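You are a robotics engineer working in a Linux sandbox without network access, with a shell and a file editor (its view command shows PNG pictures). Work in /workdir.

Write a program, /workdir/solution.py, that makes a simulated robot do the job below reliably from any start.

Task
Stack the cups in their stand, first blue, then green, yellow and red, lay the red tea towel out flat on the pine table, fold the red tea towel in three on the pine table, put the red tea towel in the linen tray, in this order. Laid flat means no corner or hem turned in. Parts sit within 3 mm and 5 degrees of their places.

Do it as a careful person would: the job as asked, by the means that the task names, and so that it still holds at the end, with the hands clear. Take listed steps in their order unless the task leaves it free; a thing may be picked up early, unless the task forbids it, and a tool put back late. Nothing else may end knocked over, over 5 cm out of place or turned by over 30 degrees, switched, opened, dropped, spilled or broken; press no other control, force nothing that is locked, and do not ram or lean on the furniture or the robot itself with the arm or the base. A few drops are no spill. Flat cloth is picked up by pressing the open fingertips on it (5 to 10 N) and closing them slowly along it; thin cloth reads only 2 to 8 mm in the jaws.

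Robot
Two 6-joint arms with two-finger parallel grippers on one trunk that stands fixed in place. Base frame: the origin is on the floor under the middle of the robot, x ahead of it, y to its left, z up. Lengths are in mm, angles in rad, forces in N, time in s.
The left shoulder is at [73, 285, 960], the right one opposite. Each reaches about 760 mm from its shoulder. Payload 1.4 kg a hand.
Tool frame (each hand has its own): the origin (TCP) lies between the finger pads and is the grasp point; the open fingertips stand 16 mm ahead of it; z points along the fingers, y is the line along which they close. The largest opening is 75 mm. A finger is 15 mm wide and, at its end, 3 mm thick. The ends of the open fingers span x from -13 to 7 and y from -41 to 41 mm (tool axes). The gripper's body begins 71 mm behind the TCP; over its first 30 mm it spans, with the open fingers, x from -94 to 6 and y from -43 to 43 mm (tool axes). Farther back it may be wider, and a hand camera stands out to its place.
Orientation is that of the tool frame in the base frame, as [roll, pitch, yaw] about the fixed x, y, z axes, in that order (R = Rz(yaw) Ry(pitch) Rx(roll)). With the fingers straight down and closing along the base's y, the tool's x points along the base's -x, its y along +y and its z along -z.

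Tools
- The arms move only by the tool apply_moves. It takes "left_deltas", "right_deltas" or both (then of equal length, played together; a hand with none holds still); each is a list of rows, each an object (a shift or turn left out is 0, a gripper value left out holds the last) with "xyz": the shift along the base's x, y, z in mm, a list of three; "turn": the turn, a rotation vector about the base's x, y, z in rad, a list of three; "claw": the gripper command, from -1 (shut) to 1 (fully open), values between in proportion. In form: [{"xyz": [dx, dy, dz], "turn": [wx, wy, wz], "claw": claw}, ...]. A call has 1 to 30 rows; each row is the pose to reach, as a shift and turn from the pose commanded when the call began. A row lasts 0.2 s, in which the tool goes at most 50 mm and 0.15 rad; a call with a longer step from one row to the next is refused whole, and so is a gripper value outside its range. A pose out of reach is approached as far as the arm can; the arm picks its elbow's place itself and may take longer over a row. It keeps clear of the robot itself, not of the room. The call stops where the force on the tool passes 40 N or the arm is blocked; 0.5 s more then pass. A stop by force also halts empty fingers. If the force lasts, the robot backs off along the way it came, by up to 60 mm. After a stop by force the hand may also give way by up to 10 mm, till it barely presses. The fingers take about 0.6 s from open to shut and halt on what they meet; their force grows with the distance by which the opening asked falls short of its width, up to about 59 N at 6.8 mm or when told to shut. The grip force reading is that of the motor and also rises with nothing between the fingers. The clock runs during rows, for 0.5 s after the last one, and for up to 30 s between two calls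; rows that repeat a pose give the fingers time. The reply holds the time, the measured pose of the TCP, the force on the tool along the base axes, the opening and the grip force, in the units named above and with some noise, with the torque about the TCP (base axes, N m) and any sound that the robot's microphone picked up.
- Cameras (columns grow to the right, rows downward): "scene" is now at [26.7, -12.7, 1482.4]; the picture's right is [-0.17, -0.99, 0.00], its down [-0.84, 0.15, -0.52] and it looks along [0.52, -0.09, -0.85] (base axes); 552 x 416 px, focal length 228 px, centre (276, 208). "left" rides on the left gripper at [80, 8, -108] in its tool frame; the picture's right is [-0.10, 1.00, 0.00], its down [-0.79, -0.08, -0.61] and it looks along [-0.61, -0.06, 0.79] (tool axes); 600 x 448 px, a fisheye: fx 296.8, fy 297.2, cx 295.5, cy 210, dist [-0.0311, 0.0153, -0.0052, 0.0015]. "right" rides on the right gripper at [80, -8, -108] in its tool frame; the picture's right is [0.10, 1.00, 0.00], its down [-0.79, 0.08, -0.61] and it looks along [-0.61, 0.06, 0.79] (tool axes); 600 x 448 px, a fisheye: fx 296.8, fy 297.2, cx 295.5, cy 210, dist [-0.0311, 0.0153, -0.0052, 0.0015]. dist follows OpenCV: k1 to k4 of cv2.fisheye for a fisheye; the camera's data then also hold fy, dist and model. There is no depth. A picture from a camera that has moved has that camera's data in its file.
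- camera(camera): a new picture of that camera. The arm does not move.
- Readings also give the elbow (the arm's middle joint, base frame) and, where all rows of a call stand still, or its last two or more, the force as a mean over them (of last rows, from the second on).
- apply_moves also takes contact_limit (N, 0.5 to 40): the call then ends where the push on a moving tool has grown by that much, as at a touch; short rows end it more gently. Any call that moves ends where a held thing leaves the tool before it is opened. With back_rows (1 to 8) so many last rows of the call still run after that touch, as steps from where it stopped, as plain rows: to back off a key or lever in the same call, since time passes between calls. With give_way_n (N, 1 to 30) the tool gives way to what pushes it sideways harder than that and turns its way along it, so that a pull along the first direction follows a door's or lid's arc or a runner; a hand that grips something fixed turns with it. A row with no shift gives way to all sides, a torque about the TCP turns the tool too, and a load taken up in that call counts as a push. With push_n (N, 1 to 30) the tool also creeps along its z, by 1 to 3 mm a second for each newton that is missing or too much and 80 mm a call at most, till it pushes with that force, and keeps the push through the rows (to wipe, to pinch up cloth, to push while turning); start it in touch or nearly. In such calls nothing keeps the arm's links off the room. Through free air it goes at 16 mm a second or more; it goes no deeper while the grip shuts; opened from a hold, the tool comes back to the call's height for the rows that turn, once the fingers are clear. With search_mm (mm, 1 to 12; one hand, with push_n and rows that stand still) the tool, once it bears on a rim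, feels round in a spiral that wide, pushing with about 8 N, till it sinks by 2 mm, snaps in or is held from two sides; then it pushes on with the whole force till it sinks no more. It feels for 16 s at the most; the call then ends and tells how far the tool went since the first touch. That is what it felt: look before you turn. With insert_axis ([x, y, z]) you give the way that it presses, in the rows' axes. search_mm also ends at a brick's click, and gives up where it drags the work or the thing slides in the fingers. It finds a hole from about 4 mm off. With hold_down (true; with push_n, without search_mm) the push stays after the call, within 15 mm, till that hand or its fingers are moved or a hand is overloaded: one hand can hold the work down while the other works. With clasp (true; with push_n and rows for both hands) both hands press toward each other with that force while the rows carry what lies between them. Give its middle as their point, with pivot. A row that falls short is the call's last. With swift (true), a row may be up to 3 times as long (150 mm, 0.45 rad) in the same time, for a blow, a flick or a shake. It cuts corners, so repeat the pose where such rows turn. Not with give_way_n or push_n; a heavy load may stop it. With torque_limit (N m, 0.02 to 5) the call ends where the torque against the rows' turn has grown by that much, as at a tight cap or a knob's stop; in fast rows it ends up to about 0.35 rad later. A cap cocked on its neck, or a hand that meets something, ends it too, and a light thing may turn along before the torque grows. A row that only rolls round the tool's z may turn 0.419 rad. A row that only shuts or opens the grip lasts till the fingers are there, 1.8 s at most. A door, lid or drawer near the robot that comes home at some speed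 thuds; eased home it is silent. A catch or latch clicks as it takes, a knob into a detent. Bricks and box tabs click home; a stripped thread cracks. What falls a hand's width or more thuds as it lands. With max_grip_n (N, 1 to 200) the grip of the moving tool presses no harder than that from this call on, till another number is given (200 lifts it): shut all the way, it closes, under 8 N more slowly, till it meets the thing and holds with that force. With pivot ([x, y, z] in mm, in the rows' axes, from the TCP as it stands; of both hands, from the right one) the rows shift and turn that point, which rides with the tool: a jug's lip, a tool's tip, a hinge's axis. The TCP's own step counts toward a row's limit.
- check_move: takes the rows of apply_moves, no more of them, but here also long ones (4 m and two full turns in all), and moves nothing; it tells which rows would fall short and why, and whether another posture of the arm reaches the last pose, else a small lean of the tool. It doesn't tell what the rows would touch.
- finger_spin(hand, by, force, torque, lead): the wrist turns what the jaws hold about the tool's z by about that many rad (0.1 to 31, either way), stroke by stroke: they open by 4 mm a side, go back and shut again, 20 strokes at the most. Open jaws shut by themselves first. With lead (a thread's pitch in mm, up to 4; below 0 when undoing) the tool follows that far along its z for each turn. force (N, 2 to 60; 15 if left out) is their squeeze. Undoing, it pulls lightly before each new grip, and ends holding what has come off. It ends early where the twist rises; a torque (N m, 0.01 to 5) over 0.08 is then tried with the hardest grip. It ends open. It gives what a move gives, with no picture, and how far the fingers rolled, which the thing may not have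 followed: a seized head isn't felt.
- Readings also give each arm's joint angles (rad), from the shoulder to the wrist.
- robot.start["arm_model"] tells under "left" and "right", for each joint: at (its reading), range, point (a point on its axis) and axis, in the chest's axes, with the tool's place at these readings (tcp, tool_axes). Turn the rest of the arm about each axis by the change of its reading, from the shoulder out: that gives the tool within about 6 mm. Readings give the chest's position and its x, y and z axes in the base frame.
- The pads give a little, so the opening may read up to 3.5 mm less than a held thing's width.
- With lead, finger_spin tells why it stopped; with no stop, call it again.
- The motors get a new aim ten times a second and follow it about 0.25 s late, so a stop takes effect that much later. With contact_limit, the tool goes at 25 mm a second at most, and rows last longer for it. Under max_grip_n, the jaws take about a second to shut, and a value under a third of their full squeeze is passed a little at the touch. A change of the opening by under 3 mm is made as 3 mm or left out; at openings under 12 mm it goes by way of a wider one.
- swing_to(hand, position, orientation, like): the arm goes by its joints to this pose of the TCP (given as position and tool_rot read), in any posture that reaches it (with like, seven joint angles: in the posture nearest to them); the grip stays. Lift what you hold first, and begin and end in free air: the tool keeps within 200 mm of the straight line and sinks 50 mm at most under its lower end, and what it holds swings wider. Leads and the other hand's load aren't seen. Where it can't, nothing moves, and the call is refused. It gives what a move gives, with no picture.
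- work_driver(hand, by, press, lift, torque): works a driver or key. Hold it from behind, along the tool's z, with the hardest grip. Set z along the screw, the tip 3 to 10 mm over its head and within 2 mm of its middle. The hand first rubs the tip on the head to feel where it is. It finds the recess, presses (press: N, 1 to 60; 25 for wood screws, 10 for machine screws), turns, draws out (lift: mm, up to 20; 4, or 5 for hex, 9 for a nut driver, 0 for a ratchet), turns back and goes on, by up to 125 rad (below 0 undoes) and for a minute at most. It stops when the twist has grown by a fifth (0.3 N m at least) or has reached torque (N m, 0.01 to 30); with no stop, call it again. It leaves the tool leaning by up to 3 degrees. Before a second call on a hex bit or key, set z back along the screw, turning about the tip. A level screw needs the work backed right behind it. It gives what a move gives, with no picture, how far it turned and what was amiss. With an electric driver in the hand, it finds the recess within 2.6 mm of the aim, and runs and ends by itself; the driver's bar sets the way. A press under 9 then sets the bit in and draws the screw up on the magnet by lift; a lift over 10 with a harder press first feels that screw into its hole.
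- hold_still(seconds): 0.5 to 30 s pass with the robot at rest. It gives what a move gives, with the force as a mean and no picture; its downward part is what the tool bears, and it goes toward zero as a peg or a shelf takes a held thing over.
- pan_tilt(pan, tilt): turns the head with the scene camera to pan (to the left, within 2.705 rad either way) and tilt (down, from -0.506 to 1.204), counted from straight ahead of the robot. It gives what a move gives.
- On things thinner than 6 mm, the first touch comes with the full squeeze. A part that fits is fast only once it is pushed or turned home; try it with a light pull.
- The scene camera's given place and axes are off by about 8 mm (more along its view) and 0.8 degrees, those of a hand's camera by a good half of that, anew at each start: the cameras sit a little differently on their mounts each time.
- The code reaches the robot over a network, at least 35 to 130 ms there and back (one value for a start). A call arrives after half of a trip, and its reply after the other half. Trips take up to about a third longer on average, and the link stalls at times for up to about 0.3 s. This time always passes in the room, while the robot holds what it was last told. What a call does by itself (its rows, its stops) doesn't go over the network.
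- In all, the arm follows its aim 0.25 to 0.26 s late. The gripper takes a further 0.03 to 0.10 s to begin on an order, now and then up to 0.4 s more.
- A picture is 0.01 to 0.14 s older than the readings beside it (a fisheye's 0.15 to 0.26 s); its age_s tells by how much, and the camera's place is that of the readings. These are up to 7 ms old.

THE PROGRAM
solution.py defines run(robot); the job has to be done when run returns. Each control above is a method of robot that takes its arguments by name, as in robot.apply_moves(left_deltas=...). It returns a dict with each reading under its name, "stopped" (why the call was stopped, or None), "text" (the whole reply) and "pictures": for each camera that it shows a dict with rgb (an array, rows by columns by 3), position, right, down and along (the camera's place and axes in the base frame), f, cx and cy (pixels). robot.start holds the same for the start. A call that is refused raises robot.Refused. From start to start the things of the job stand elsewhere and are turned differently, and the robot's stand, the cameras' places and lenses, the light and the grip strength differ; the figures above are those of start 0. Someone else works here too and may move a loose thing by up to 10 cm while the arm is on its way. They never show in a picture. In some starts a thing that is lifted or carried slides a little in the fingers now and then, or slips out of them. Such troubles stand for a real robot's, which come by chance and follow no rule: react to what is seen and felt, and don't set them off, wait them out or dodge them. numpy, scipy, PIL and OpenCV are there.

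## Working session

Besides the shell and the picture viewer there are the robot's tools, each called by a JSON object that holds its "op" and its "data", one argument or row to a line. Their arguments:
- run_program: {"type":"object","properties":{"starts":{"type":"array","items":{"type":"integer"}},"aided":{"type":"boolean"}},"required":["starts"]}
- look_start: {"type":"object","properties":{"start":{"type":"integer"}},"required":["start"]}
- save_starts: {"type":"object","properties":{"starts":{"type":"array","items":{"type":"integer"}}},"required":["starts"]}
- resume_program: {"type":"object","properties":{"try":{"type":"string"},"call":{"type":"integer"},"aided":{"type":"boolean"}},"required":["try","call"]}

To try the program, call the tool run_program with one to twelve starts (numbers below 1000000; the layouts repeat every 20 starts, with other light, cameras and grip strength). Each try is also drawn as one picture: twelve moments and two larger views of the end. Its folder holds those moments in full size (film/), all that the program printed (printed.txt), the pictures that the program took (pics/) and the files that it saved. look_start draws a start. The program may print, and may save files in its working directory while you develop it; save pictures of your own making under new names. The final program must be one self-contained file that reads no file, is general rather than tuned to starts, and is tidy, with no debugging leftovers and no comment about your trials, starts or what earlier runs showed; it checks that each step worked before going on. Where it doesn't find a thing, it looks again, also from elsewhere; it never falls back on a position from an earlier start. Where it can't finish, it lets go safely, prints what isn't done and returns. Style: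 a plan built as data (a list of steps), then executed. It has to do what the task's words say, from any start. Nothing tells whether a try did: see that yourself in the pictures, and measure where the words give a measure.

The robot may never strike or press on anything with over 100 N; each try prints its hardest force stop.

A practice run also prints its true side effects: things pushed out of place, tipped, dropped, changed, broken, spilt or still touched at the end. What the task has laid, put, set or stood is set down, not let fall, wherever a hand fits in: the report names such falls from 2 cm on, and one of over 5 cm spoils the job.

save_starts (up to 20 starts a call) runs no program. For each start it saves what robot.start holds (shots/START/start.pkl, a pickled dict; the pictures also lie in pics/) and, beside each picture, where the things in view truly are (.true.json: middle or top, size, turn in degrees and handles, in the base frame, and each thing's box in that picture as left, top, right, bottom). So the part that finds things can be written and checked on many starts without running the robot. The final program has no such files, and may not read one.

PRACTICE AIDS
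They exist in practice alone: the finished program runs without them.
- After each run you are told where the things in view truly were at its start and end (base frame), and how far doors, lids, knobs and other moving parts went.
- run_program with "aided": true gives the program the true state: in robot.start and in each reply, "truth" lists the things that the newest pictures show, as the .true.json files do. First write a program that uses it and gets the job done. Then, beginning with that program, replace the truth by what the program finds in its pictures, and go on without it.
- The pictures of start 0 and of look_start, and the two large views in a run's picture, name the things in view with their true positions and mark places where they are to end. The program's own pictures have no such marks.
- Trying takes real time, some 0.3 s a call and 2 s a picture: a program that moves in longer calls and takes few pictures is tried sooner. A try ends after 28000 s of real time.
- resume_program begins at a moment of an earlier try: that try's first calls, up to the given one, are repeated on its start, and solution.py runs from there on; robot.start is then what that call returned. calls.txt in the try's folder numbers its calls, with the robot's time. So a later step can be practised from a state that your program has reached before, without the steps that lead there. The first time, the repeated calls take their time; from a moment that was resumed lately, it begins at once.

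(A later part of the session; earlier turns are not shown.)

```bash
cd /workdir; cat src/e_room.py src/f_motion.py src/g_worker.py src/l_plan.py
```

```text
# ---------------------------------------------------------------- free space

CELL, HEAP_TOP = 4.0, 84.0
MOUNT_FRONT, MOUNT_TOP, ROOM_LEFT = 140.0, 925.0, 660.0
CUP_HULL = np.vstack([rings(((12, 0), (22, 0), (27, 7), (27, 46), (14, 46)), 36), HANDLE_LINE + [2.5, 0, 2.5]])


@lru_cache(maxsize=None)
def hand_points(opening):
    """Points all over the hand, in tool axes."""
    points = np.vstack([lattice(part, 10.0) for part in gripper_parts(opening)])
    return points[np.unique(np.round(points / 5), axis=0, return_index=True)[1]]


def carried(pose, points):
    return pose[0] + points @ pose[1].T


def cloth_mask(view):
    """1 where the picture shows red things, the towel's pale stripes included."""
    red = cv2.morphologyEx((redness(view) > 0.2).astype(np.float32), cv2.MORPH_OPEN, np.ones((2, 2), np.uint8))
    size = 15 if view.fisheye else 7
    return cv2.morphologyEx(red, cv2.MORPH_CLOSE, cv2.getStructuringElement(cv2.MORPH_ELLIPSE, (size, size)))


class Room:
    """Where the things on the table are, and the space that they leave for the hands.

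    cups holds the loose cups; stacked tells, for those in the stand, the gap that the handle is in."""

    def __init__(self, table):
        self.table, self.board, self.tray, self.stand = table, None, None, None
        self.cups, self.stacked = {}, {}
        self.grid = Slab(np.array([450.0, 0.0]), 0.0, np.array([500.0, 850.0]), TABLE_Z).grid(CELL)
        self.heap = np.zeros(self.grid.shape[:2])

    def seat(self, gap, height):
        """A cup on the stand's axis with its handle in the given gap between the wires."""
        return Body(at_height(self.stand.position, TABLE_Z + height), rot_z(self.stand.yaw + gap * np.pi / 2))

    def pile(self):
        return {colour: self.seat(gap, seat_height(storey)) for storey, (colour, gap) in enumerate(self.stacked.items())}

    def all_cups(self):
        return {**self.cups, **self.pile()}

    def move_stand(self, stand):
        """Takes over a new place of the stand, unless it only repeats what closer looks have shown."""
        old = self.stand or stand
        turn = wrap(4 * (stand.yaw - old.yaw)) / 4
        moved = length(level(stand.position - old.position)) > 7 or abs(turn) > deg(10)
        self.stand = Body(stand.position, rot_z(old.yaw + turn)) if moved else old

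    def cells(self, points):
        index = np.round((points[..., :2] - self.grid[0, 0, :2]) / CELL).astype(int)
        return tuple(np.moveaxis(np.clip(index, 0, np.array(self.heap.shape) - 1), -1, 0))

    def floor(self, points):
        """Height of the table, the board or the tray's floor under points."""
        on_board, in_tray = (slab is not None and slab.outside(points) < 0 for slab in (self.board, self.tray))
        return np.where(on_board, BOARD_TOP, np.where(in_tray, TRAY_FLOOR, TABLE_Z))

    def heights(self, without=(), margin=8.0, wary=False):
        """Map of how high things stand, each widened by the margin; with wary, wherever the stand
        may have been moved to counts as taken."""
        heights = np.where(self.table.outside(self.grid) < 0, self.floor(self.grid), 0.0)
        heights[self.table.local(self.grid)[..., 0] > TABLE_HALF[0] + 10] = 2000
        heights[self.grid[..., 1] > ROOM_LEFT] = 2000
        heights[(self.grid[..., 0] < MOUNT_FRONT) & (np.abs(self.grid[..., 1]) < 400)] = MOUNT_TOP
        if self.tray and "tray" not in without:
            outside = self.tray.outside(self.grid)
            heights[outside < 6] = np.where(outside > -14, TRAY_TOP, TRAY_FLOOR)[outside < 6]
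        if "towel" not in without:
            heights = np.maximum(heights, np.where(self.heap > 0, TABLE_Z + self.heap, 0))
        solids = [cup.world(CUP_HULL) for colour, cup in self.cups.items() if colour not in without]
        if self.stand and "stand" not in without:
            solids += [cup.world(CUP_HULL) for cup in self.pile().values()]
            near = length(level(self.grid - self.stand.position)) < (STAND_RADIUS + 100 if wary else STAND_RADIUS - 2)
            heights[near] = np.maximum(heights[near], TABLE_Z + max(STAND_HEIGHT, seat_height(len(self.stacked)) + 7))
        for points in solids:
            np.maximum.at(heights, self.cells(points), points[:, 2])
        reach = int(round(margin / CELL))
        return cv2.dilate(heights, cv2.getStructuringElement(cv2.MORPH_ELLIPSE, (2 * reach + 1,) * 2))

    def clearance(self, heights, points):
        """How far the points stay above everything."""
        return float((points[..., 2] - heights[self.cells(points)]).min())

    def find_heap(self, views):
        """Carves the towel's heap out of the views, as a map of heights."""
        layers, on_table = np.arange(4.0, HEAP_TOP, 8.0), self.table.outside(self.grid) < 30
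        red, seen = np.zeros((2, len(layers), on_table.sum()))
        for view in views:
            clear, cloth = clear_of(view, [cup.world(CUP_HULL) for cup in self.all_cups().values()]), cloth_mask(view)
            for index, height in enumerate(layers):
                pixels = view.project(self.grid[on_table] + height * UP)
                shown = sample(clear, pixels) > 0.99
                red[index] += shown * sample(cloth, pixels)
                seen[index] += shown
        self.heap[:] = 0
        self.heap[on_table] = (((red > 0.8 * seen) & (seen >= 2)) * (layers[:, None] + 4)).max(0)
        self.heap *= largest(ndimage.binary_opening(self.heap > 0, iterations=2))


def largest(mask):
    """The largest connected part of a mask, its holes filled."""
    labels, count = ndimage.label(mask)
    if not count:
        return mask > 0
    return ndimage.binary_fill_holes(labels == 1 + np.bincount(labels.ravel())[1:].argmax())


# ---------------------------------------------------------------- motion

ROW_SHIFT, ROW_TURN, CALL_ROWS = 48.0, 0.145, 30


def reading(reply, hand):
    return (np.array(reply[hand + "_position"], float),
            Rotation.from_euler("xyz", reply[hand + "_tool_rot"]).as_matrix())


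class Arm:
    """One arm's state. Joint angles are as read; poses are in the world."""

    def __init__(self, hand, reply, calibration):
        self.hand, self.calibration = hand, calibration
        self.aim = reading(reply, hand)
        self.lag = {1: JOINT_FRICTION.copy(), -1: -JOINT_FRICTION}
        self.claw = 1.0
        self.yaw = inverse(hand, *self.aim)[0]
        self.read(reply)
        self.goal = self.q

    def drag(self, motor, play):
        """The arm follows the shoulder's upright joint only once the play in it is used up."""
        self.yaw = np.clip(self.yaw, motor - play, motor + play)

    def read(self, reply):
        self.reading = reading(reply, self.hand)
        self.q = inverse(self.hand, *self.reading)
        self.drag(self.q[0], SHOULDER_PLAY)
        self.q[0] = self.yaw
        self.opening = float(reply[self.hand + "_opening"])
        self.force = np.array(reply[self.hand + "_contact_force"], float)

    def pose_at(self, q):
        return self.calibration.pose(self.hand, q)

    @property
    def pose(self):
        return self.pose_at(self.q)

    def solve(self, pose):
        return self.calibration.readings(self.hand, pose)

    def reaches(self, pose, margin=0.03):
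        return joint_margin(self.solve(pose)) > margin

    def line(self, poses, step):
        """Joint angles along straight lines through the poses, from where the arm was last sent."""
        track, last = [], self.pose_at(self.goal)
        for pose in poses:
            count = max(length(pose[0] - last[0]) / step, length(turn_of(pose[1] @ last[1].T)) * 250 / step)
            track += [self.solve(between(last, pose, t)) for t in np.linspace(0, 1, int(count) + 2)[1:]]
            last = pose
        return track

    def aims(self, track):
        """Joint aims that make the joints follow the track in spite of their friction."""
        aims, at, way = [], self.q.copy(), np.zeros(6)
        lead = inverse(self.hand, *self.aim) - self.q
        for q in track:
            moves = np.abs(q - at) > 0.0006
            way = np.where(moves, np.sign(q - at), way)
            at = np.where(moves, q, at)
            lead = np.where(way > 0, self.lag[1], np.where(way < 0, self.lag[-1], lead))
            aims.append(np.clip(at + lead, JOINT_LOW - [0, 0, 0.1, 0, 0, 0] + 0.004, JOINT_HIGH - 0.004))
        return aims, way

    def learn(self, way):
        """Updates each joint's lag from where it came to rest."""
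        lag = inverse(self.hand, *self.aim) - self.q
        for sign in (1, -1):
            change = np.where(way == sign, np.clip(lag - self.lag[sign], -0.015, 0.015), 0)
            self.lag[sign] = np.clip(self.lag[sign] + change, -0.06, 0.06)
            self.lag[-sign] = self.lag[-sign] + 0.5 * change
        middle = (self.lag[1] + self.lag[-1]) / 2
        half = np.clip((self.lag[1] - self.lag[-1]) / 2, 0.4 * JOINT_FRICTION, 2.2 * JOINT_FRICTION)
        self.lag = {1: middle + half, -1: middle - half}


class Rig:
    """The robot: moves in world poses and takes calibrated pictures."""

    def __init__(self, robot):
        self.robot = robot
        self.calibration = Calibration()
        self.arms = {hand: Arm(hand, robot.start, self.calibration) for hand in HANDS}
        self.stopped = None

    def read(self, reply):
        for arm in self.arms.values():
            arm.read(reply)
        self.stopped = reply["stopped"]

    def look(self, name):
        picture = self.robot.camera(camera=name)["pictures"][name]
        return self.calibration.finish(View(name, picture, self.arms.get(name)))

    def send(self, aims, claws=None, **options):
        """Plays lists of joint aims, one list for each hand that moves. False if it was cut short."""
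        count = max(map(len, aims.values()))
        poses = {h: [self.arms[h].aim] + [forward(h, a[min(i, len(a) - 1)]) for i in range(count)]
                 for h, a in aims.items()}
        rows = []
        for i in range(count):
            parts = max(max(length(p[i + 1][0] - p[i][0]) / ROW_SHIFT,
                            length(turn_of(p[i + 1][1] @ p[i][1].T)) / ROW_TURN) for p in poses.values())
            for share in np.linspace(0, 1, int(parts) + 2)[1:]:
                rows.append({h: (between(p[i], p[i + 1], share),
                                 claws[h][min(i, len(claws[h]) - 1)] if claws and h in claws else None)
                             for h, p in poses.items()})
        for first in range(0, len(rows), CALL_ROWS):
            if not self.call(rows[first:first + CALL_ROWS], options):
                return False
        return True

    def call(self, rows, options):
        deltas = {}
        for hand in rows[0]:
            for row in rows:
                self.arms[hand].drag(inverse(hand, *row[hand][0])[0], JOINT_FRICTION[0])
            position, axes = self.arms[hand].aim
            deltas[hand + "_deltas"] = [
                {"xyz": (pose[0] - position).tolist(), "turn": turn_of(pose[1] @ axes.T).tolist(),
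                 **({} if claw is None else {"claw": float(claw)})} for pose, claw in (row[hand] for row in rows)]
        self.read(self.robot.apply_moves(**deltas, **options))
        short = False
        for hand, (pose, claw) in rows[-1].items():
            arm = self.arms[hand]
            arm.aim, arm.claw = pose, arm.claw if claw is None else claw
            short = short or np.abs(inverse(hand, *pose) - arm.q).max() > 0.2
        if self.stopped or short:
            for hand in rows[0]:
                self.resume(self.arms[hand])
        return not (self.stopped or short)

    def resume(self, arm):
        """After a stop the robot's own aim is unknown: a swing to where the arm is sets it anew."""
        position, axes = arm.reading
        arm.aim, arm.goal = (position, axes), arm.q
        stopped = self.stopped
        try:
            self.read(self.robot.swing_to(hand=arm.hand, position=position.tolist(),
                                          orientation=Rotation.from_matrix(axes).as_euler("xyz").tolist()))
        except self.robot.Refused:
            pass
        self.stopped = stopped

    def follow(self, tracks, claws=None, free=True):
        """Moves along joint tracks; free tells that nothing but friction holds the hands back."""
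        planned = {hand: self.arms[hand].aims(track + track[-1:]) for hand, track in tracks.items()}
        for hand, track in tracks.items():
            self.arms[hand].goal = track[-1]
        done = self.send({hand: aims for hand, (aims, _) in planned.items()}, claws)
        if done and free:
            for hand, (_, way) in planned.items():
                self.arms[hand].learn(way)
        return done

    def move(self, hand, *poses, step=28.0, claw=None, free=True):
        """Straight lines through the poses, step mm a row."""
        return self.follow({hand: self.arms[hand].line(poses, step)}, None if claw is None else {hand: [claw]}, free)

    def settle(self, hand, tolerance=1.2, tries=3):
        """Corrects what friction left between the arm and its goal."""
        arm = self.arms[hand]
        for _ in range(tries):
            (position, axes), (goal, goal_axes) = arm.pose, arm.pose_at(arm.goal)
            if length(position - goal) < tolerance and length(turn_of(axes @ goal_axes.T)) < 0.008 * tolerance:
                return
            self.follow({hand: [arm.goal]})


# ---------------------------------------------------------------- looking round and getting about

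SURVEY = (((300, -330, 1000), 0, 15), ((340, -290, 875), 0, 25), ((330, -300, 1120), 0, 40), ((470, -300, 990), 0, 48),
          ((390, -260, 975), 55, 20), ((370, -380, 975), -50, 15), ((300, -170, 975), 20, 0), ((255, -290, 975), 0, 0))
OUTLOOKS = ((0, 0, 0), (10, 60, 35), (-30, -50, 60))
PARK = ((250, -450, 980), -35, 12)
LIMB = 42.0 * np.array([[0, 0, -1], [0.8, 0, -0.6], [-0.8, 0, -0.6], [0, 0.8, -0.6], [0, -0.8, -0.6]])


def sided(hand, position, yaw, lean):
    """A pose given for the right hand, in degrees, or its mirror image for the left."""
    side = 1 if hand == "right" else -1
    return np.array(position, float) * [1, side, 1], tool(side * deg(yaw), deg(lean))


def shifted(pose, shift):
    return pose[0] + shift, pose[1]


def within_limits(q):
    return np.clip(q, JOINT_LOW + 0.04, JOINT_HIGH - 0.04)


def joint_line(hand, start, end):
    way = length(forward(hand, end)[0] - forward(hand, start)[0])
    return list(np.linspace(start, end, int(max(np.abs(end - start).max() / 0.11, way / 36)) + 2)[1:])


class Worker:
    """Keeps track of the room and takes the hands through it."""

    def __init__(self, robot):
        self.rig = Rig(robot)
        self.arms = self.rig.arms
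        self.room = None

    def tour(self, poses, outlook):
        """Pictures of both hands' cameras from poses that lie above everything on the table,
        moved by the outlook, and last one of the scene camera with the hands parked."""
        views = []
        for pose in [(np.add(position, outlook), yaw, lean) for position, yaw, lean in poses] + [PARK]:
            goals = {hand: within_limits(arm.solve(sided(hand, *pose))) for hand, arm in self.arms.items()}
            self.rig.follow({hand: joint_line(hand, self.arms[hand].goal, q) for hand, q in goals.items()})
            views += [self.rig.look(hand) for hand in HANDS]
        return views + [self.rig.look("scene")]

    def calibrate(self):
        """Finds the table, corrects arms and cameras against it, and takes stock of what is on it."""
        self.rig.read(self.rig.robot.pan_tilt(pan=0.0, tilt=1.02))
        for outlook in OUTLOOKS:
            views = self.tour(SURVEY, outlook)
            table = best_rectangle(views[-1], views[-1].features(), np.array([510.0, 0.0]), (420, 720), TABLE_HALF,
                                   TABLE_Z, deg(np.arange(-8, 8.1, 1)))
            agree = self.rig.calibration.solve(views, table)
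            trace("AGREE", *agree.values())
            if min(agree.values()) > 0.2:
                break
        else:
            raise Failure("the cameras do not agree on the table")
        self.room = Room(table)
        if self.take_stock(views):
            self.search(OUTLOOKS[::-1])

    def take_stock(self, views):
        """Finds all things in the views of a tour; returns the names of those that are not seen."""
        room, table = self.room, self.room.table
        room.board = find_board(views[-1], table) or room.board
        tray = first(find_tray(view, table, 0.7 if view.fisheye else 0.4) for view in views[::-1])
        room.tray = tray or room.tray
        cups = {colour: find_cup(colour, views, table) for colour in CUP_CHROMA if colour not in room.stacked}
        hidden = [cup.world(CUP_BODY) for cup in cups.values() if cup]
        stand = first(find_stand(views, table, hidden, list(CUP_CHROMA)[:len(room.stacked) + more]) for more in (0, 1))
        if stand:
            room.move_stand(stand)
            for colour in list(cups)[:1]:
                if shows_cup(views, colour, room.seat(0, seat_height(len(room.stacked))).position):
                    room.stacked[colour] = min(range(4), key=lambda gap: room.seat(gap, 0).axes[0, 0])
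                    del cups[colour]
        room.cups = {colour: cup for colour, cup in cups.items() if cup}
        room.find_heap(views)
        for colour, cup in room.cups.items(): trace("found", colour, cup, cup.sure)
        trace("STOCK", room.stand, list(room.stacked))
        things = {"tray": tray, "stand": stand, **{colour + " cup": cup for colour, cup in cups.items()}}
        return [name for name, thing in things.items() if thing is None]

    def search(self, outlooks=OUTLOOKS):
        """Finds all things anew, looking from other places too where one of them is not seen."""
        for outlook in outlooks:
            self.park()
            missing = self.take_stock(self.tour(SURVEY[3:], outlook))
            if not missing:
                return
        raise Failure("not to be seen: " + ", ".join(missing))

    def stand_moves(self, view):
        """None if the scene camera shows the stand in its place, else the spots where it may be now."""
        room = self.room
        spots = stand_spots([view], room.table, list(room.stacked))
        trace("standspots", np.array([spot - room.stand.position for spot in spots]))
        away = unit(level(room.stand.position - view.position))
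        shifts = [level(spot - room.stand.position) for spot in spots]
        return None if any(length(shift - 0.45 * (shift @ away) * away) < 17 for shift in shifts) else spots

    def all_in_place(self):
        """Whether the scene camera shows the loose cups, the heap and the stand where they are thought to be."""
        room, view = self.room, self.rig.look("scene")
        room.board = find_board(view, room.table) or room.board
        heap = room.grid[room.heap > 0] + room.heap[room.heap > 0][:, None] / 2 * UP
        return (all([shows_cup([view], colour, upright(cup).position, 0.42) for colour, cup in room.cups.items()])
                and view.look(cloth_mask(view), heap).sum() > 0.7 * len(heap) and self.stand_moves(view) is None)

    def follow_stock(self, view):
        """Follows, with the scene camera, the tray, the board and the pile of cups."""
        room = self.room
        room.tray = find_tray(view, room.table, 0.85) or room.tray
        room.board = find_board(view, room.table) or room.board
        spots = self.stand_moves(view)
        if room.stacked and spots:
            room.move_stand(replace(room.stand, position=spots[0]))

    def body_points(self, hand, q, points):
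        """World points of the hand, of what it holds (points, in tool axes) and of the forearm."""
        elbow, wrist, centre = chain(hand, q)[0][2:5] + self.rig.calibration.shift[hand]
        arm = np.vstack([np.linspace(centre, wrist, 4), np.linspace(wrist, elbow, 10)])
        return np.vstack([carried(self.arms[hand].pose_at(q), points), (arm[:, None] + LIMB).reshape(-1, 3)])

    def fits(self, hand, pose, heights, points, gap=4.0, margin=0.07):
        """Whether the hand reaches a pose and has room there."""
        q = self.arms[hand].solve(pose)
        return joint_margin(q) > margin and self.room.clearance(heights, self.body_points(hand, q, points)) > gap

    def route(self, hand, pose, without=(), load=None, wary=True):
        """Joint track that rises, crosses as low as is clear, and comes down on the pose."""
        arm = self.arms[hand]
        heights, points = self.room.heights(without, 16.0, wary), hand_points(75.0)
        points = points if load is None else np.vstack([points, load])
        ends = arm.pose_at(arm.goal), pose
        for top in np.arange(min(end[0][2] for end in ends), 1150, 12.0):
            lifts = [[within_limits(arm.solve((at_height(position, z), axes)))
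                      for z in np.linspace(position[2], max(position[2], top), int(max(top - position[2], 0) / 24) + 2)]
                     for position, axes in ends]
            across = [lifts[0][-1]] + joint_line(hand, lifts[0][-1], lifts[1][-1])
            fine = np.linspace(across[0], across[-1], 3 * len(across))
            if all(self.room.clearance(heights, self.body_points(hand, q, points)) > 12 for q in fine):
                return lifts[0][1:] + across + lifts[1][::-1]
        raise Failure("no free way for the %s hand" % hand)

    def travel(self, hand, pose, claw=None, **options):
        if not self.rig.follow({hand: self.route(hand, pose, **options)}, None if claw is None else {hand: [claw]}):
            raise Slip("the %s hand was stopped on its way" % hand)

    def park(self, hands=HANDS):
        """Takes the open hands out of the scene camera's view of the table."""
        for _ in range(3):
            away = [hand for hand in hands if length(self.arms[hand].pose[0] - sided(hand, *PARK)[0]) > 30]
            if away:
                self.rig.follow({hand: self.route(hand, sided(hand, *PARK)) for hand in away}, {hand: [1.0] for hand in away})

    def grip(self, hand, claw, force=200.0):
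        """Works the fingers with the arm at rest; returns the opening."""
        self.rig.call([{hand: (self.arms[hand].aim, claw)}] * 3, {"max_grip_n": force})
        return self.arms[hand].opening


# ---------------------------------------------------------------- the plan

class Step(NamedTuple):
    """A part of the job. Its action checks its own result. After a mishap, clear sets down what is
    held and takes the hands away; redo names the step from which the work can be taken up again."""
    name: str
    action: Callable
    clear: Callable = None
    redo: str = None


def make_plan(worker):
    launderer = Launderer(worker)
    stacker = Stacker(worker, launderer.shift_aside)
    spread = "lay the towel out flat"
    return [Step("find the things on the table", worker.calibrate),
            *[Step("stack the %s cup" % colour, partial(stacker.stack, colour), stacker.clear) for colour in CUP_CHROMA],
            Step(spread, launderer.spread, launderer.put_down),
            Step("fold the towel in three", launderer.fold, launderer.put_down, spread),
            Step("put the towel in the tray", launderer.put_away, launderer.put_down, spread)]


def attempt(name, action):
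    """Does an action; returns what went wrong, or None."""
    try:
        action()
    except Exception as trouble:
        print("Could not %s: %s" % (name, trouble))
        trace("TROUBLE", name, trouble, "" if isinstance(trouble, Failure) else _tb.format_exc())
        return trouble
    trace("DONE", name)
    return None


def execute(plan, setbacks=4):
    """Does the steps in their order; returns the names of those that are left undone."""
    names, index = [step.name for step in plan], 0
    while index < len(plan):
        step = plan[index]
        trouble = attempt(step.name, step.action)
        if trouble is None:
            index += 1
            continue
        stuck = step.clear and attempt("clear the hands", step.clear)
        if stuck or not (isinstance(trouble, Slip) and step.redo and setbacks):
            break
        index, setbacks = names.index(step.redo), setbacks - 1
    return names[index:]


def run(robot):
    undone = execute(make_plan(Worker(robot)))
    print("Not done: " + "; ".join(undone) if undone else "The job is done.")
```

```bash
cd /workdir; cat src/k_towel.py
```

```text
# ---------------------------------------------------------------- spreading, folding and putting away the towel

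TOWEL_LENGTH, TOWEL_WIDTH = 2 * TOWEL_HALF
PACKET_HALF = TOWEL_HALF / [3, 1]
HANG_Z, NEAREST_X, CROWN_YAW = TOUCH_Z + 490, 240.0, deg(20)
PINCH_OPENING, PINCH_FORCE, SMOOTH_FORCE = 46.0, 9.0, 4.0
HEM_INSET, HEM_LENGTHS, LEAST_DIAGONAL = 10.0, (222.0, 315.0), 400.0
FLAW, MENDS, MOST_TRIES = 9.5, 4, 60
CREASE_INSET, CREASE_BACK, RIB_OPENING, RIB_AHEAD = 30.0, 19.0, 75.0, 14.0


@dataclass
class Corner:
    """A corner of the towel's outline, the way out of it, and where and how to pinch beside it."""
    tip: np.ndarray
    outward: np.ndarray
    inset: np.ndarray
    yaw: float
    feed: np.ndarray = None
    angle: float = np.pi / 2


class Launderer:
    """Works on the towel in the lane between the tray and the stand, its length pointing ahead."""

    def __init__(self, worker):
        self.worker, self.rig, self.hands = worker, worker.rig, Pincher(worker)
        self.near = self.middle = None
        self.doubted = False

    @property
    def room(self):
        return self.worker.room

    def find_lane(self):
        """The table's near edge, and the middle of a lane that keeps off the tray and the stand."""
        room = self.room
        self.hands.mind_room()
        self.near = room.table.centre[0] - TABLE_HALF[0] + 4
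        heights, middles = room.heights({"towel"}, 0.0), np.arange(-200.0, 250.0, 4.0)
        things = (heights > TABLE_Z + 3) & (room.table.outside(room.grid) < -5) & (room.grid[..., 0] > MOUNT_FRONT)
        gaps = np.abs(room.grid[things][:, 1] - middles[:, None]) - TOWEL_HALF[1]
        tall = gaps[:, heights[things] > TRAY_TOP].min(1, initial=np.inf)
        cost = 4 * np.maximum(26 - gaps.min(1), 0) + 3 * np.maximum(45 - tall, 0) + np.maximum(105 - tall, 0)
        self.middle = middles[(cost + 0.1 * np.abs(middles)).argmin()]

    def place(self, ahead, left, height):
        """A point given from the middle of the lane's near end."""
        return np.array([self.near + ahead, self.middle + left, TOUCH_Z + height])

    def in_lane(self, span, *path):
        """Stages for both hands in the lane, from pairs of x and height."""
        return [abreast(self.place(x - self.near, 0, height), span) for x, height in path]

    def outline(self, view, area):
        outline = Outline(view, area, [cup.world(CUP_HULL) for colour, cup in self.room.all_cups().items() if colour == "red"])
        return None if outline.border is None else outline

    def survey(self, whole=True):
        """The towel as the scene camera sees it; with whole, the things round it are found anew too."""
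        table, view = self.room.table, self.rig.look("scene")
        if whole:
            self.worker.follow_stock(view)
            self.find_lane()
        outline = self.outline(view, Slab(table.centre, table.yaw, table.half + 30, CLOTH_Z))
        if outline is None:
            raise Failure("the towel is not to be seen")
        self.room.heap[:] = 0
        self.room.heap[self.room.cells(outline.points)] = 70 if outline.size < 0.35 else 35
        trace("SURVEY", outline.size, 2 * outline.rectangle().half, outline.flaw(TOWEL_HALF).gap, outline.shortfall(PACKET_HALF), "lane", self.middle, truth_text())
        return outline

    def sharpen(self, hand, corner, doubt):
        """Measures a corner anew with a hand's camera; False if it is not within the doubt of its place."""
        outline = self.outline(self.rig.look(hand), Slab(corner.tip[:2], 0.0, np.full(2, doubt + 50), CLOTH_Z))
        tip = outline and outline.extreme(corner.outward, corner.tip, doubt + 25)
        trace("sharpen", hand, corner.tip, None if tip is None else tip - corner.tip)
        if tip is None or length(tip - corner.tip) > doubt:
            return False
        corner.tip, corner.angle = tip, outline.angle(tip, 14.0)
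        return True

    def spots_for(self, corners, deeper=0.0):
        """Where to pinch beside the corners: a little farther in, if a hand has no room there."""
        def spot(corner, depth):
            return self.hands.on_floor(Spot(corner.tip + corner.inset - depth * corner.outward, corner.yaw))

        spots = {hand: spot(corner, deeper) for hand, corner in corners.items()}
        for hand, corner in corners.items():
            for depth in deeper + np.array([0, 8, 16, 28, 42]):
                spots[hand] = spot(corner, depth)
                if self.hands.can_pinch(hand, spots):
                    break
            else:
                raise Slip("the %s hand has no room to pinch" % hand)
        return spots

    def take(self, corners, opening=PINCH_OPENING, force=PINCH_FORCE):
        """Pinches the towel beside the corners, one for each hand; a miss is tried again farther in.
        Where a hand's camera does not bear a corner out, the scene camera is asked once more."""
        missing = corners
        for tries in range(4):
            self.hands.hover(self.spots_for(missing))
            agreed = [self.sharpen(hand, corner, 25.0) for hand, corner in missing.items()]
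            if not tries:
                self.doubted = not (all(agreed) or self.doubted)
                if self.doubted:
                    raise Slip("the towel is not where it was")
            feeds = {hand: corner.feed for hand, corner in missing.items() if corner.feed is not None}
            self.hands.pinch(self.spots_for(missing, 4.0 * tries), opening + 6 * tries, force + tries, feeds)
            missing = {hand: corner for hand, corner in corners.items() if hand not in self.hands.holders}
            if not missing:
                return
            self.hands.let_go(missing)
        raise Slip("the fingers do not catch the towel")

    def end_corners(self, outline, facing):
        """The corners of the side that faces a heading, for both hands; None if it is no short hem."""
        one = outline.extreme(heading(facing - deg(45)))
        tips = sorted((one, outline.extreme(heading(facing + deg(45)), one, TOWEL_WIDTH + 40)), key=lambda tip: -tip[1])
        across = unit(tips[0] - tips[1])
        yaw = wrap(bearing(across) - np.pi / 2)
        body = -heading(yaw) * np.sign(np.cos(yaw - facing))
        trace("end", np.degrees(facing), *tips, length(tips[0] - tips[1]), np.degrees([outline.angle(tip) for tip in tips]))
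        if not HEM_LENGTHS[0] < length(tips[0] - tips[1]) < HEM_LENGTHS[1] or max(map(outline.angle, tips)) > deg(140):
            return None
        return {hand: Corner(tip, unit(SIDE[hand] * across - body), HEM_INSET * body - 24 * SIDE[hand] * across, yaw,
                             -SIDE[hand] * across) for hand, tip in zip(HANDS, tips)}

    def put_down(self):
        """Lays whatever the hands still hold in the lane, and takes them away."""
        hands = self.hands
        holders = hands.holding(hands.holders)
        idle = [hand for hand in hands.spots if hand not in holders]
        if idle:
            hands.let_go(idle)
            hands.park(idle)
        if holders and max(hands.spots[hand].point[2] for hand in holders) > TOUCH_Z + 60:
            for point in (170, 0, 400), (170, 0, 200), (230, 0, 35):
                stage = abreast(self.place(*point), 200.0 * (len(holders) - 1))
                with suppress(Slip):
                    hands.glide({hand: stage[hand] for hand in holders}, free=False)
        if holders:
            hands.let_go(holders)
        hands.park()

    def take_anywhere(self, hand, outline):
        """Pinches the towel where it lies thickest, if possible well away from the tray's rim."""
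        hands = self.hands
        points = sorted(outline.inmost(), key=lambda point: abs(self.room.tray.outside(point)) < 60)
        spots = (hands.on_floor(Spot(point, -SIDE[hand] * deg(30))) for point in points)
        spot = first(spot for spot in spots if hands.can_pinch(hand, {hand: spot}))
        for opening in (50.0, 65.0, 75.0) if spot else ():
            hands.hover({hand: spot})
            hands.pinch({hand: spot}, opening, 3.0 if outline.size < 0.3 else PINCH_FORCE)
            if hands.holders:
                return
            hands.let_go([hand])
        raise Slip("the fingers do not catch the towel")

    def shift_aside(self):
        """Lifts the heap and piles it up again on the free spot that is farthest to the left."""
        hands, room = self.hands, self.room
        outline = self.survey()
        spots = room.table.grid(10.0, 110.0).reshape(-1, 3)
        spots = spots[(room.heights({"towel"}, 100.0)[room.cells(spots)] <= TABLE_Z) & (spots[:, 0] < 540)]
        if not len(spots):
            raise Failure("there is no room to put the towel aside")
        spot = Spot(spots[(spots[:, 1] - 0.1 * np.abs(spots[:, 0] - self.near - 200)).argmax()])
        try:
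            self.take_anywhere("left", outline)
            hands.carry({"left": hands.spots["left"].at(330)}, {"left": spot.at(360)}, {"left": spot.at(45)})
            hands.let_go(["left"])
        finally:
            self.put_down()
        self.worker.search()

    def trail(self, holder, hang=480, last=190):
        """Trails the hanging towel over the table so that its lowest corner is left lying free;
        returns the way in which that tail points."""
        side = SIDE[holder]
        start, end = self.place(75, -20 - side * 85, hang), self.place(380, 25 + side * 95, last)
        self.hands.carry({holder: Spot(self.place(170, 0, hang + 40))}, {holder: Spot(start + 30 * UP)}, step=26.0)
        self.hands.carry({holder: Spot(start)}, {holder: Spot(end)})
        return unit(level(start - end))

    def take_tail(self, hand, way):
        outline = self.survey(whole=False)
        tip = outline.extreme(way)
        outward = unit(tip - outline.around(tip, 70.0).mean(0))
        self.doubted = True
        self.take({hand: Corner(tip, outward, -20 * outward, bearing(-outward))})

    def release(self, hand):
        self.hands.let_go([hand])
        self.hands.park([hand])

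    def hand_over(self, giver):
        """Lets the towel hang from the other hand alone."""
        side = SIDE[giver]
        self.hands.carry({giver: Spot(self.place(160, side * 140, 350)), OTHER[giver]: Spot(self.place(160, -side * 50, 500))})
        self.release(giver)

    def take_corner(self, outline):
        """Gets a corner into the right hand, for the lowest point of a hanging towel is one."""
        self.take_anywhere("left", outline)
        way = self.trail("left", 370, 70)
        self.release("left")
        try:
            self.take_tail("right", way)
        except Slip:
            self.put_down()
            self.take_tail("left", way)
            self.take_tail("right", self.trail("left"))
            self.hand_over("left")

    def take_diagonal(self):
        """Gets the corner opposite to the right hand's into the other hand; returns their span."""
        for holder in ("right", "left", "right"):
            self.take_tail(OTHER[holder], self.trail(holder))
            self.hands.carry(abreast(self.place(220, 60, 400), 380, 0.0, deg(20)))
            span = self.hands.stretch(505)
            trace("DIAGONAL", span, truth_text())
            self.rig.look("scene")
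            if span > LEAST_DIAGONAL:
                return span
            self.hand_over(holder)
            self.hands.shake()
        raise Slip("no two opposite corners were found")

    def lay_crown(self, outline):
        """Lays the towel down from two opposite corners. It then lies doubled along its diagonal,
        as a rule with a short hem free on the right."""
        self.take_corner(outline)
        span = self.take_diagonal()
        end = self.place(min(205, 425 - self.near), -125, 14) + span / 2 * heading(CROWN_YAW + np.pi / 2)
        stages = [abreast(end + ahead * heading(CROWN_YAW) + height * UP, span, CROWN_YAW, deg(20))
                  for ahead, height in ((285, 300), (260, 235), (0, 0))]
        x, y, _ = stages[-1]["left"].point
        stages[-1]["left"].point[:] = max(x, self.near + 45), y - max(self.near + 45 - x, 0) / 4, TRAY_TOP + 25
        self.hands.carry(*stages)
        self.hands.let_go(HANDS)

    def hang(self, x):
        """Lifts the towel clear of the table by the held hem, and draws that taut; returns its span."""
        span = min(self.hands.span(), 240.0)
        middle = (self.hands.spots["left"].point + self.hands.spots["right"].point) / 2
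        self.hands.carry(*self.in_lane(span - 12, ((middle[0] + self.near + 250) / 2, 250), (x, HANG_Z - TOUCH_Z)), step=26.0)
        span = self.hands.stretch(320) + 2
        trace("HANG", span)
        self.rig.look("scene")
        return span

    def lay_toward(self, corners):
        """Hangs the towel by the corners, drags it toward the robot, so that its far end lies smooth,
        and drops the rest on it."""
        self.take(corners)
        span, last = self.hang(590.0), max(NEAREST_X, self.near + 25)
        self.hands.carry(*self.in_lane(span, (650, 470), (last, 190), (last + 60, 14)))
        self.hands.let_go(HANDS)

    def lay_away(self, corners):
        """Hangs the towel by its far corners and lays it out, drawing it up over the table's edge."""
        wanted = self.near + TOWEL_LENGTH + 12
        inset = np.clip(wanted - self.farthest(TOWEL_WIDTH - 2 * PINCH_OPENING), HEM_INSET, 45)
        for corner in corners.values():
            corner.inset = corner.inset - (inset - HEM_INSET) * heading(corner.yaw)
        self.take(corners)
        span = self.hang(self.near + 90)
        far = min(wanted - inset, self.farthest(span))
        trace("away", wanted, far, inset, span)
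        self.hands.carry(*self.in_lane(span, (self.near - 25, 470), (self.near - 15, 400), (self.near + 200, 200),
                                       (far - 70, 35), (far, 6)), step=18.0)
        self.hands.smooth_out({hand: heading(SIDE[hand] * np.pi / 2) for hand in HANDS},
                              min((TOWEL_WIDTH - span) / 2 + 12, 75.0), SMOOTH_FORCE)

    def farthest(self, span):
        """How far ahead both hands can bring their fingertips down with their elbows still bent."""
        for x in np.arange(770.0, 600.0, -5.0):
            spots = self.in_lane(span, (x, 0))[0]
            postures = [self.hands.posture(hand, spots) for hand in HANDS]
            if all(q is not None and q[2] > 0.72 for q in postures):
                return x
        return 600.0

    def mend_corner(self, towel, flaw):
        """Draws the towel in from a corner, which rolls out what is turned under there,
        and then draws that corner out to its place."""
        signs, gap = np.sign(towel.local(flaw.place)), flaw.gap + CORNER_ROUNDING
        hand, place = "left" if signs[1] > 0 else "right", towel.world(towel.half * signs)
        outward = unit(towel.world(signs) - towel.world([0, 0]))
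        corner = Corner(flaw.border, outward, -18 * outward, towel.yaw)
        self.hands.hover(self.spots_for({hand: corner}))
        self.sharpen(hand, corner, 20.0)
        trace("MEND", hand, signs, gap, np.degrees(corner.angle))
        if corner.angle > deg(112):
            self.hands.wipe(hand, Spot(place - (2 * gap + 14) * outward, towel.yaw), -(2 * gap + 6) * outward, SMOOTH_FORCE)
            corner.tip = place - 2 * gap * outward
            self.hands.hover(self.spots_for({hand: corner}))
            self.sharpen(hand, corner, 45.0)
        self.hands.wipe(hand, Spot(corner.tip + corner.inset, towel.yaw), place + 5 * outward - corner.tip, SMOOTH_FORCE)

    def lies_flat(self, outline, slack=0.0):
        return (outline.size > 0.925 - slack / 400 and outline.flaw(TOWEL_HALF).gap < FLAW + slack
                and self.room.table.outside(outline.border).max() < 6 + slack)

    def lies_folded(self, outline, slack=0.0):
        return 0.28 < outline.size < 0.39 + slack / 400 and outline.shortfall(PACKET_HALF) < 17 + slack

    def lies_in_tray(self, outline):
        sides = np.sort(2 * outline.rectangle().half)
        trace("TRAY", self.room.tray.outside(outline.border).max(), sides, self.room.tray.local(outline.points.mean(0)))
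        return self.room.tray.outside(outline.border).max() < 12 and 0.28 < outline.size < 0.42 and sides[1] > 260

    def spread(self):
        """Lays the towel by one end and then by the other, for the free end straightens as it hangs."""
        facing, lays, mends = None, 0, 0
        for tries in range(MOST_TRIES):
            outline = self.survey()
            if self.lies_flat(outline, min(tries // 8, 4) + 2 * (mends == MENDS)):
                return
            towel, flaw = outline.fitted(TOWEL_HALF), outline.flaw(TOWEL_HALF)
            mendable = outline.size > 0.88 and flaw.gap < 40 and length(towel.half - np.abs(towel.local(flaw.place))) < 50
            facing = np.pi if facing is None and outline.size > 0.85 else facing
            corners = facing is not None and lays < 6 and outline.size > 0.3 and self.end_corners(outline, facing)
            try:
                if mendable and mends < MENDS:
                    trace("DO", "mend")
                    mends += 1
                    self.mend_corner(towel, flaw)
                elif corners:
                    trace("DO", "away" if facing == 0 else "toward")
                    lays, mends = lays + 1, 0
                    self.lay_away(corners) if facing == 0 else self.lay_toward(corners)
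                    facing = np.pi if facing == 0 else 0
                else:
                    trace("DO", "crown")
                    facing, lays = CROWN_YAW - deg(56), 0
                    self.lay_crown(outline)
                self.hands.park()
            except Slip as slip:
                trace("SLIP", slip)
                facing, lays, mends = None if self.hands.holders else facing, lays + 1, MENDS
                self.put_down()
        raise Failure("the towel does not lie flat")

    def fold(self):
        """Pinches a crease across the towel a third of the way along, draws the towel back within
        easy reach, and lays the crease on the far hem, which leaves three layers."""
        hands, outline = self.hands, self.survey()
        if not self.lies_flat(outline, 8.0):
            raise Slip("the towel does not lie flat")
        towel = outline.rectangle()
        ahead, left = heading(towel.yaw), heading(towel.yaw + np.pi / 2)

        def corner(hand, x, end, along):
            side = SIDE[hand]
            return Corner(towel.world([x, side * towel.half[1]]), unit(end * ahead + side * left),
                          along * ahead - CREASE_INSET * side * left, towel.yaw + np.pi / 2)

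        self.take({hand: corner(hand, -towel.half[0], -1, towel.half[0] * 2 / 3) for hand in HANDS})
        span = hands.span()
        far = max(self.near + 190, 470.0) - towel.centre[0]

        def stage(back, height):
            return abreast(towel.world([far - back, 0], TOUCH_Z + height), span, towel.yaw, turn=np.pi / 2)

        hands.carry({hand: spot.by(-30 * ahead).at(150) for hand, spot in hands.spots.items()}, stage(190, 160), step=16.0)
        self.rig.look("scene")
        ends = {hand: corner(hand, far, 1, 0.0) for hand in HANDS}
        for path in ([(140, 108)], [(75, 48)], [(CREASE_BACK + 10, 18), (CREASE_BACK, 8)]):
            for hand in HANDS:
                self.sharpen(hand, ends[hand], 45.0)
            trace("far", truth_text())
            middle = (ends["left"].tip + ends["right"].tip) / 2
            yaw = bearing(ends["left"].tip - ends["right"].tip) - np.pi / 2
            hands.carry(*[abreast(at_height(middle - back * heading(yaw), TOUCH_Z + height), span, yaw, turn=np.pi / 2)
                          for back, height in path], step=14.0)
        trace("laid", *[err(self.rig, hand) for hand in HANDS])
        self.rig.look("left")
        hands.let_go(HANDS, 26.0)
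        hands.park()
        if not self.lies_folded(self.survey()):
            raise Slip("the towel is not folded in three")

    def carry_packet(self, packet):
        """Pinches a rib across the folded towel's left end, and lays the towel lengthwise into the tray."""
        hands = self.hands
        ahead, left, inset = heading(packet.yaw), heading(packet.yaw + np.pi / 2), RIB_OPENING / 2 + 6
        rib = Corner(packet.world(packet.half), unit(ahead + left), (RIB_AHEAD - packet.half[0]) * ahead - inset * left, packet.yaw)
        self.take({"left": rib}, RIB_OPENING, PINCH_FORCE + 5)
        hang = 2 * packet.half[1] - inset - RIB_OPENING / 2
        hands.carry({"left": Spot(packet.world([0, 30], TOUCH_Z + 160), packet.yaw)},
                    {"left": Spot(packet.world([0, -20], TOUCH_Z + hang + 60), packet.yaw)}, step=18.0)
        self.worker.follow_stock(self.rig.look("scene"))
        tray = self.room.tray
        last = packet.half[1] - hang + 16

        def over(x, height):
            point = tray.world([x, 14.0], TOUCH_Z + height)
            return {"left": Spot(point, tray.yaw + np.pi / 2, np.clip((point[0] + 0.7 * height - 480) / 260, 0, 1.3))}

        hands.carry(over(0, hang + 60), over(last + hang + 34, hang + 55))
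        self.rig.look("scene")
        hands.carry(over(last + hang + 14, hang + 10), over(last + 56, 72), over(last + 88, 14), over(last + 2, 10), step=16.0)
        hands.smooth_out({"left": -1.3 * heading(tray.yaw)}, RIB_OPENING, 3.0)
        hands.park()

    def put_away(self):
        for _ in range(4):
            outline = self.survey()
            if self.lies_in_tray(outline):
                return
            if not self.lies_folded(outline, 4.0):
                break
            try:
                self.carry_packet(outline.rectangle())
            except Slip as slip:
                trace("SLIP", slip)
                self.put_down()
        raise Slip("the towel does not lie folded in the tray")
```

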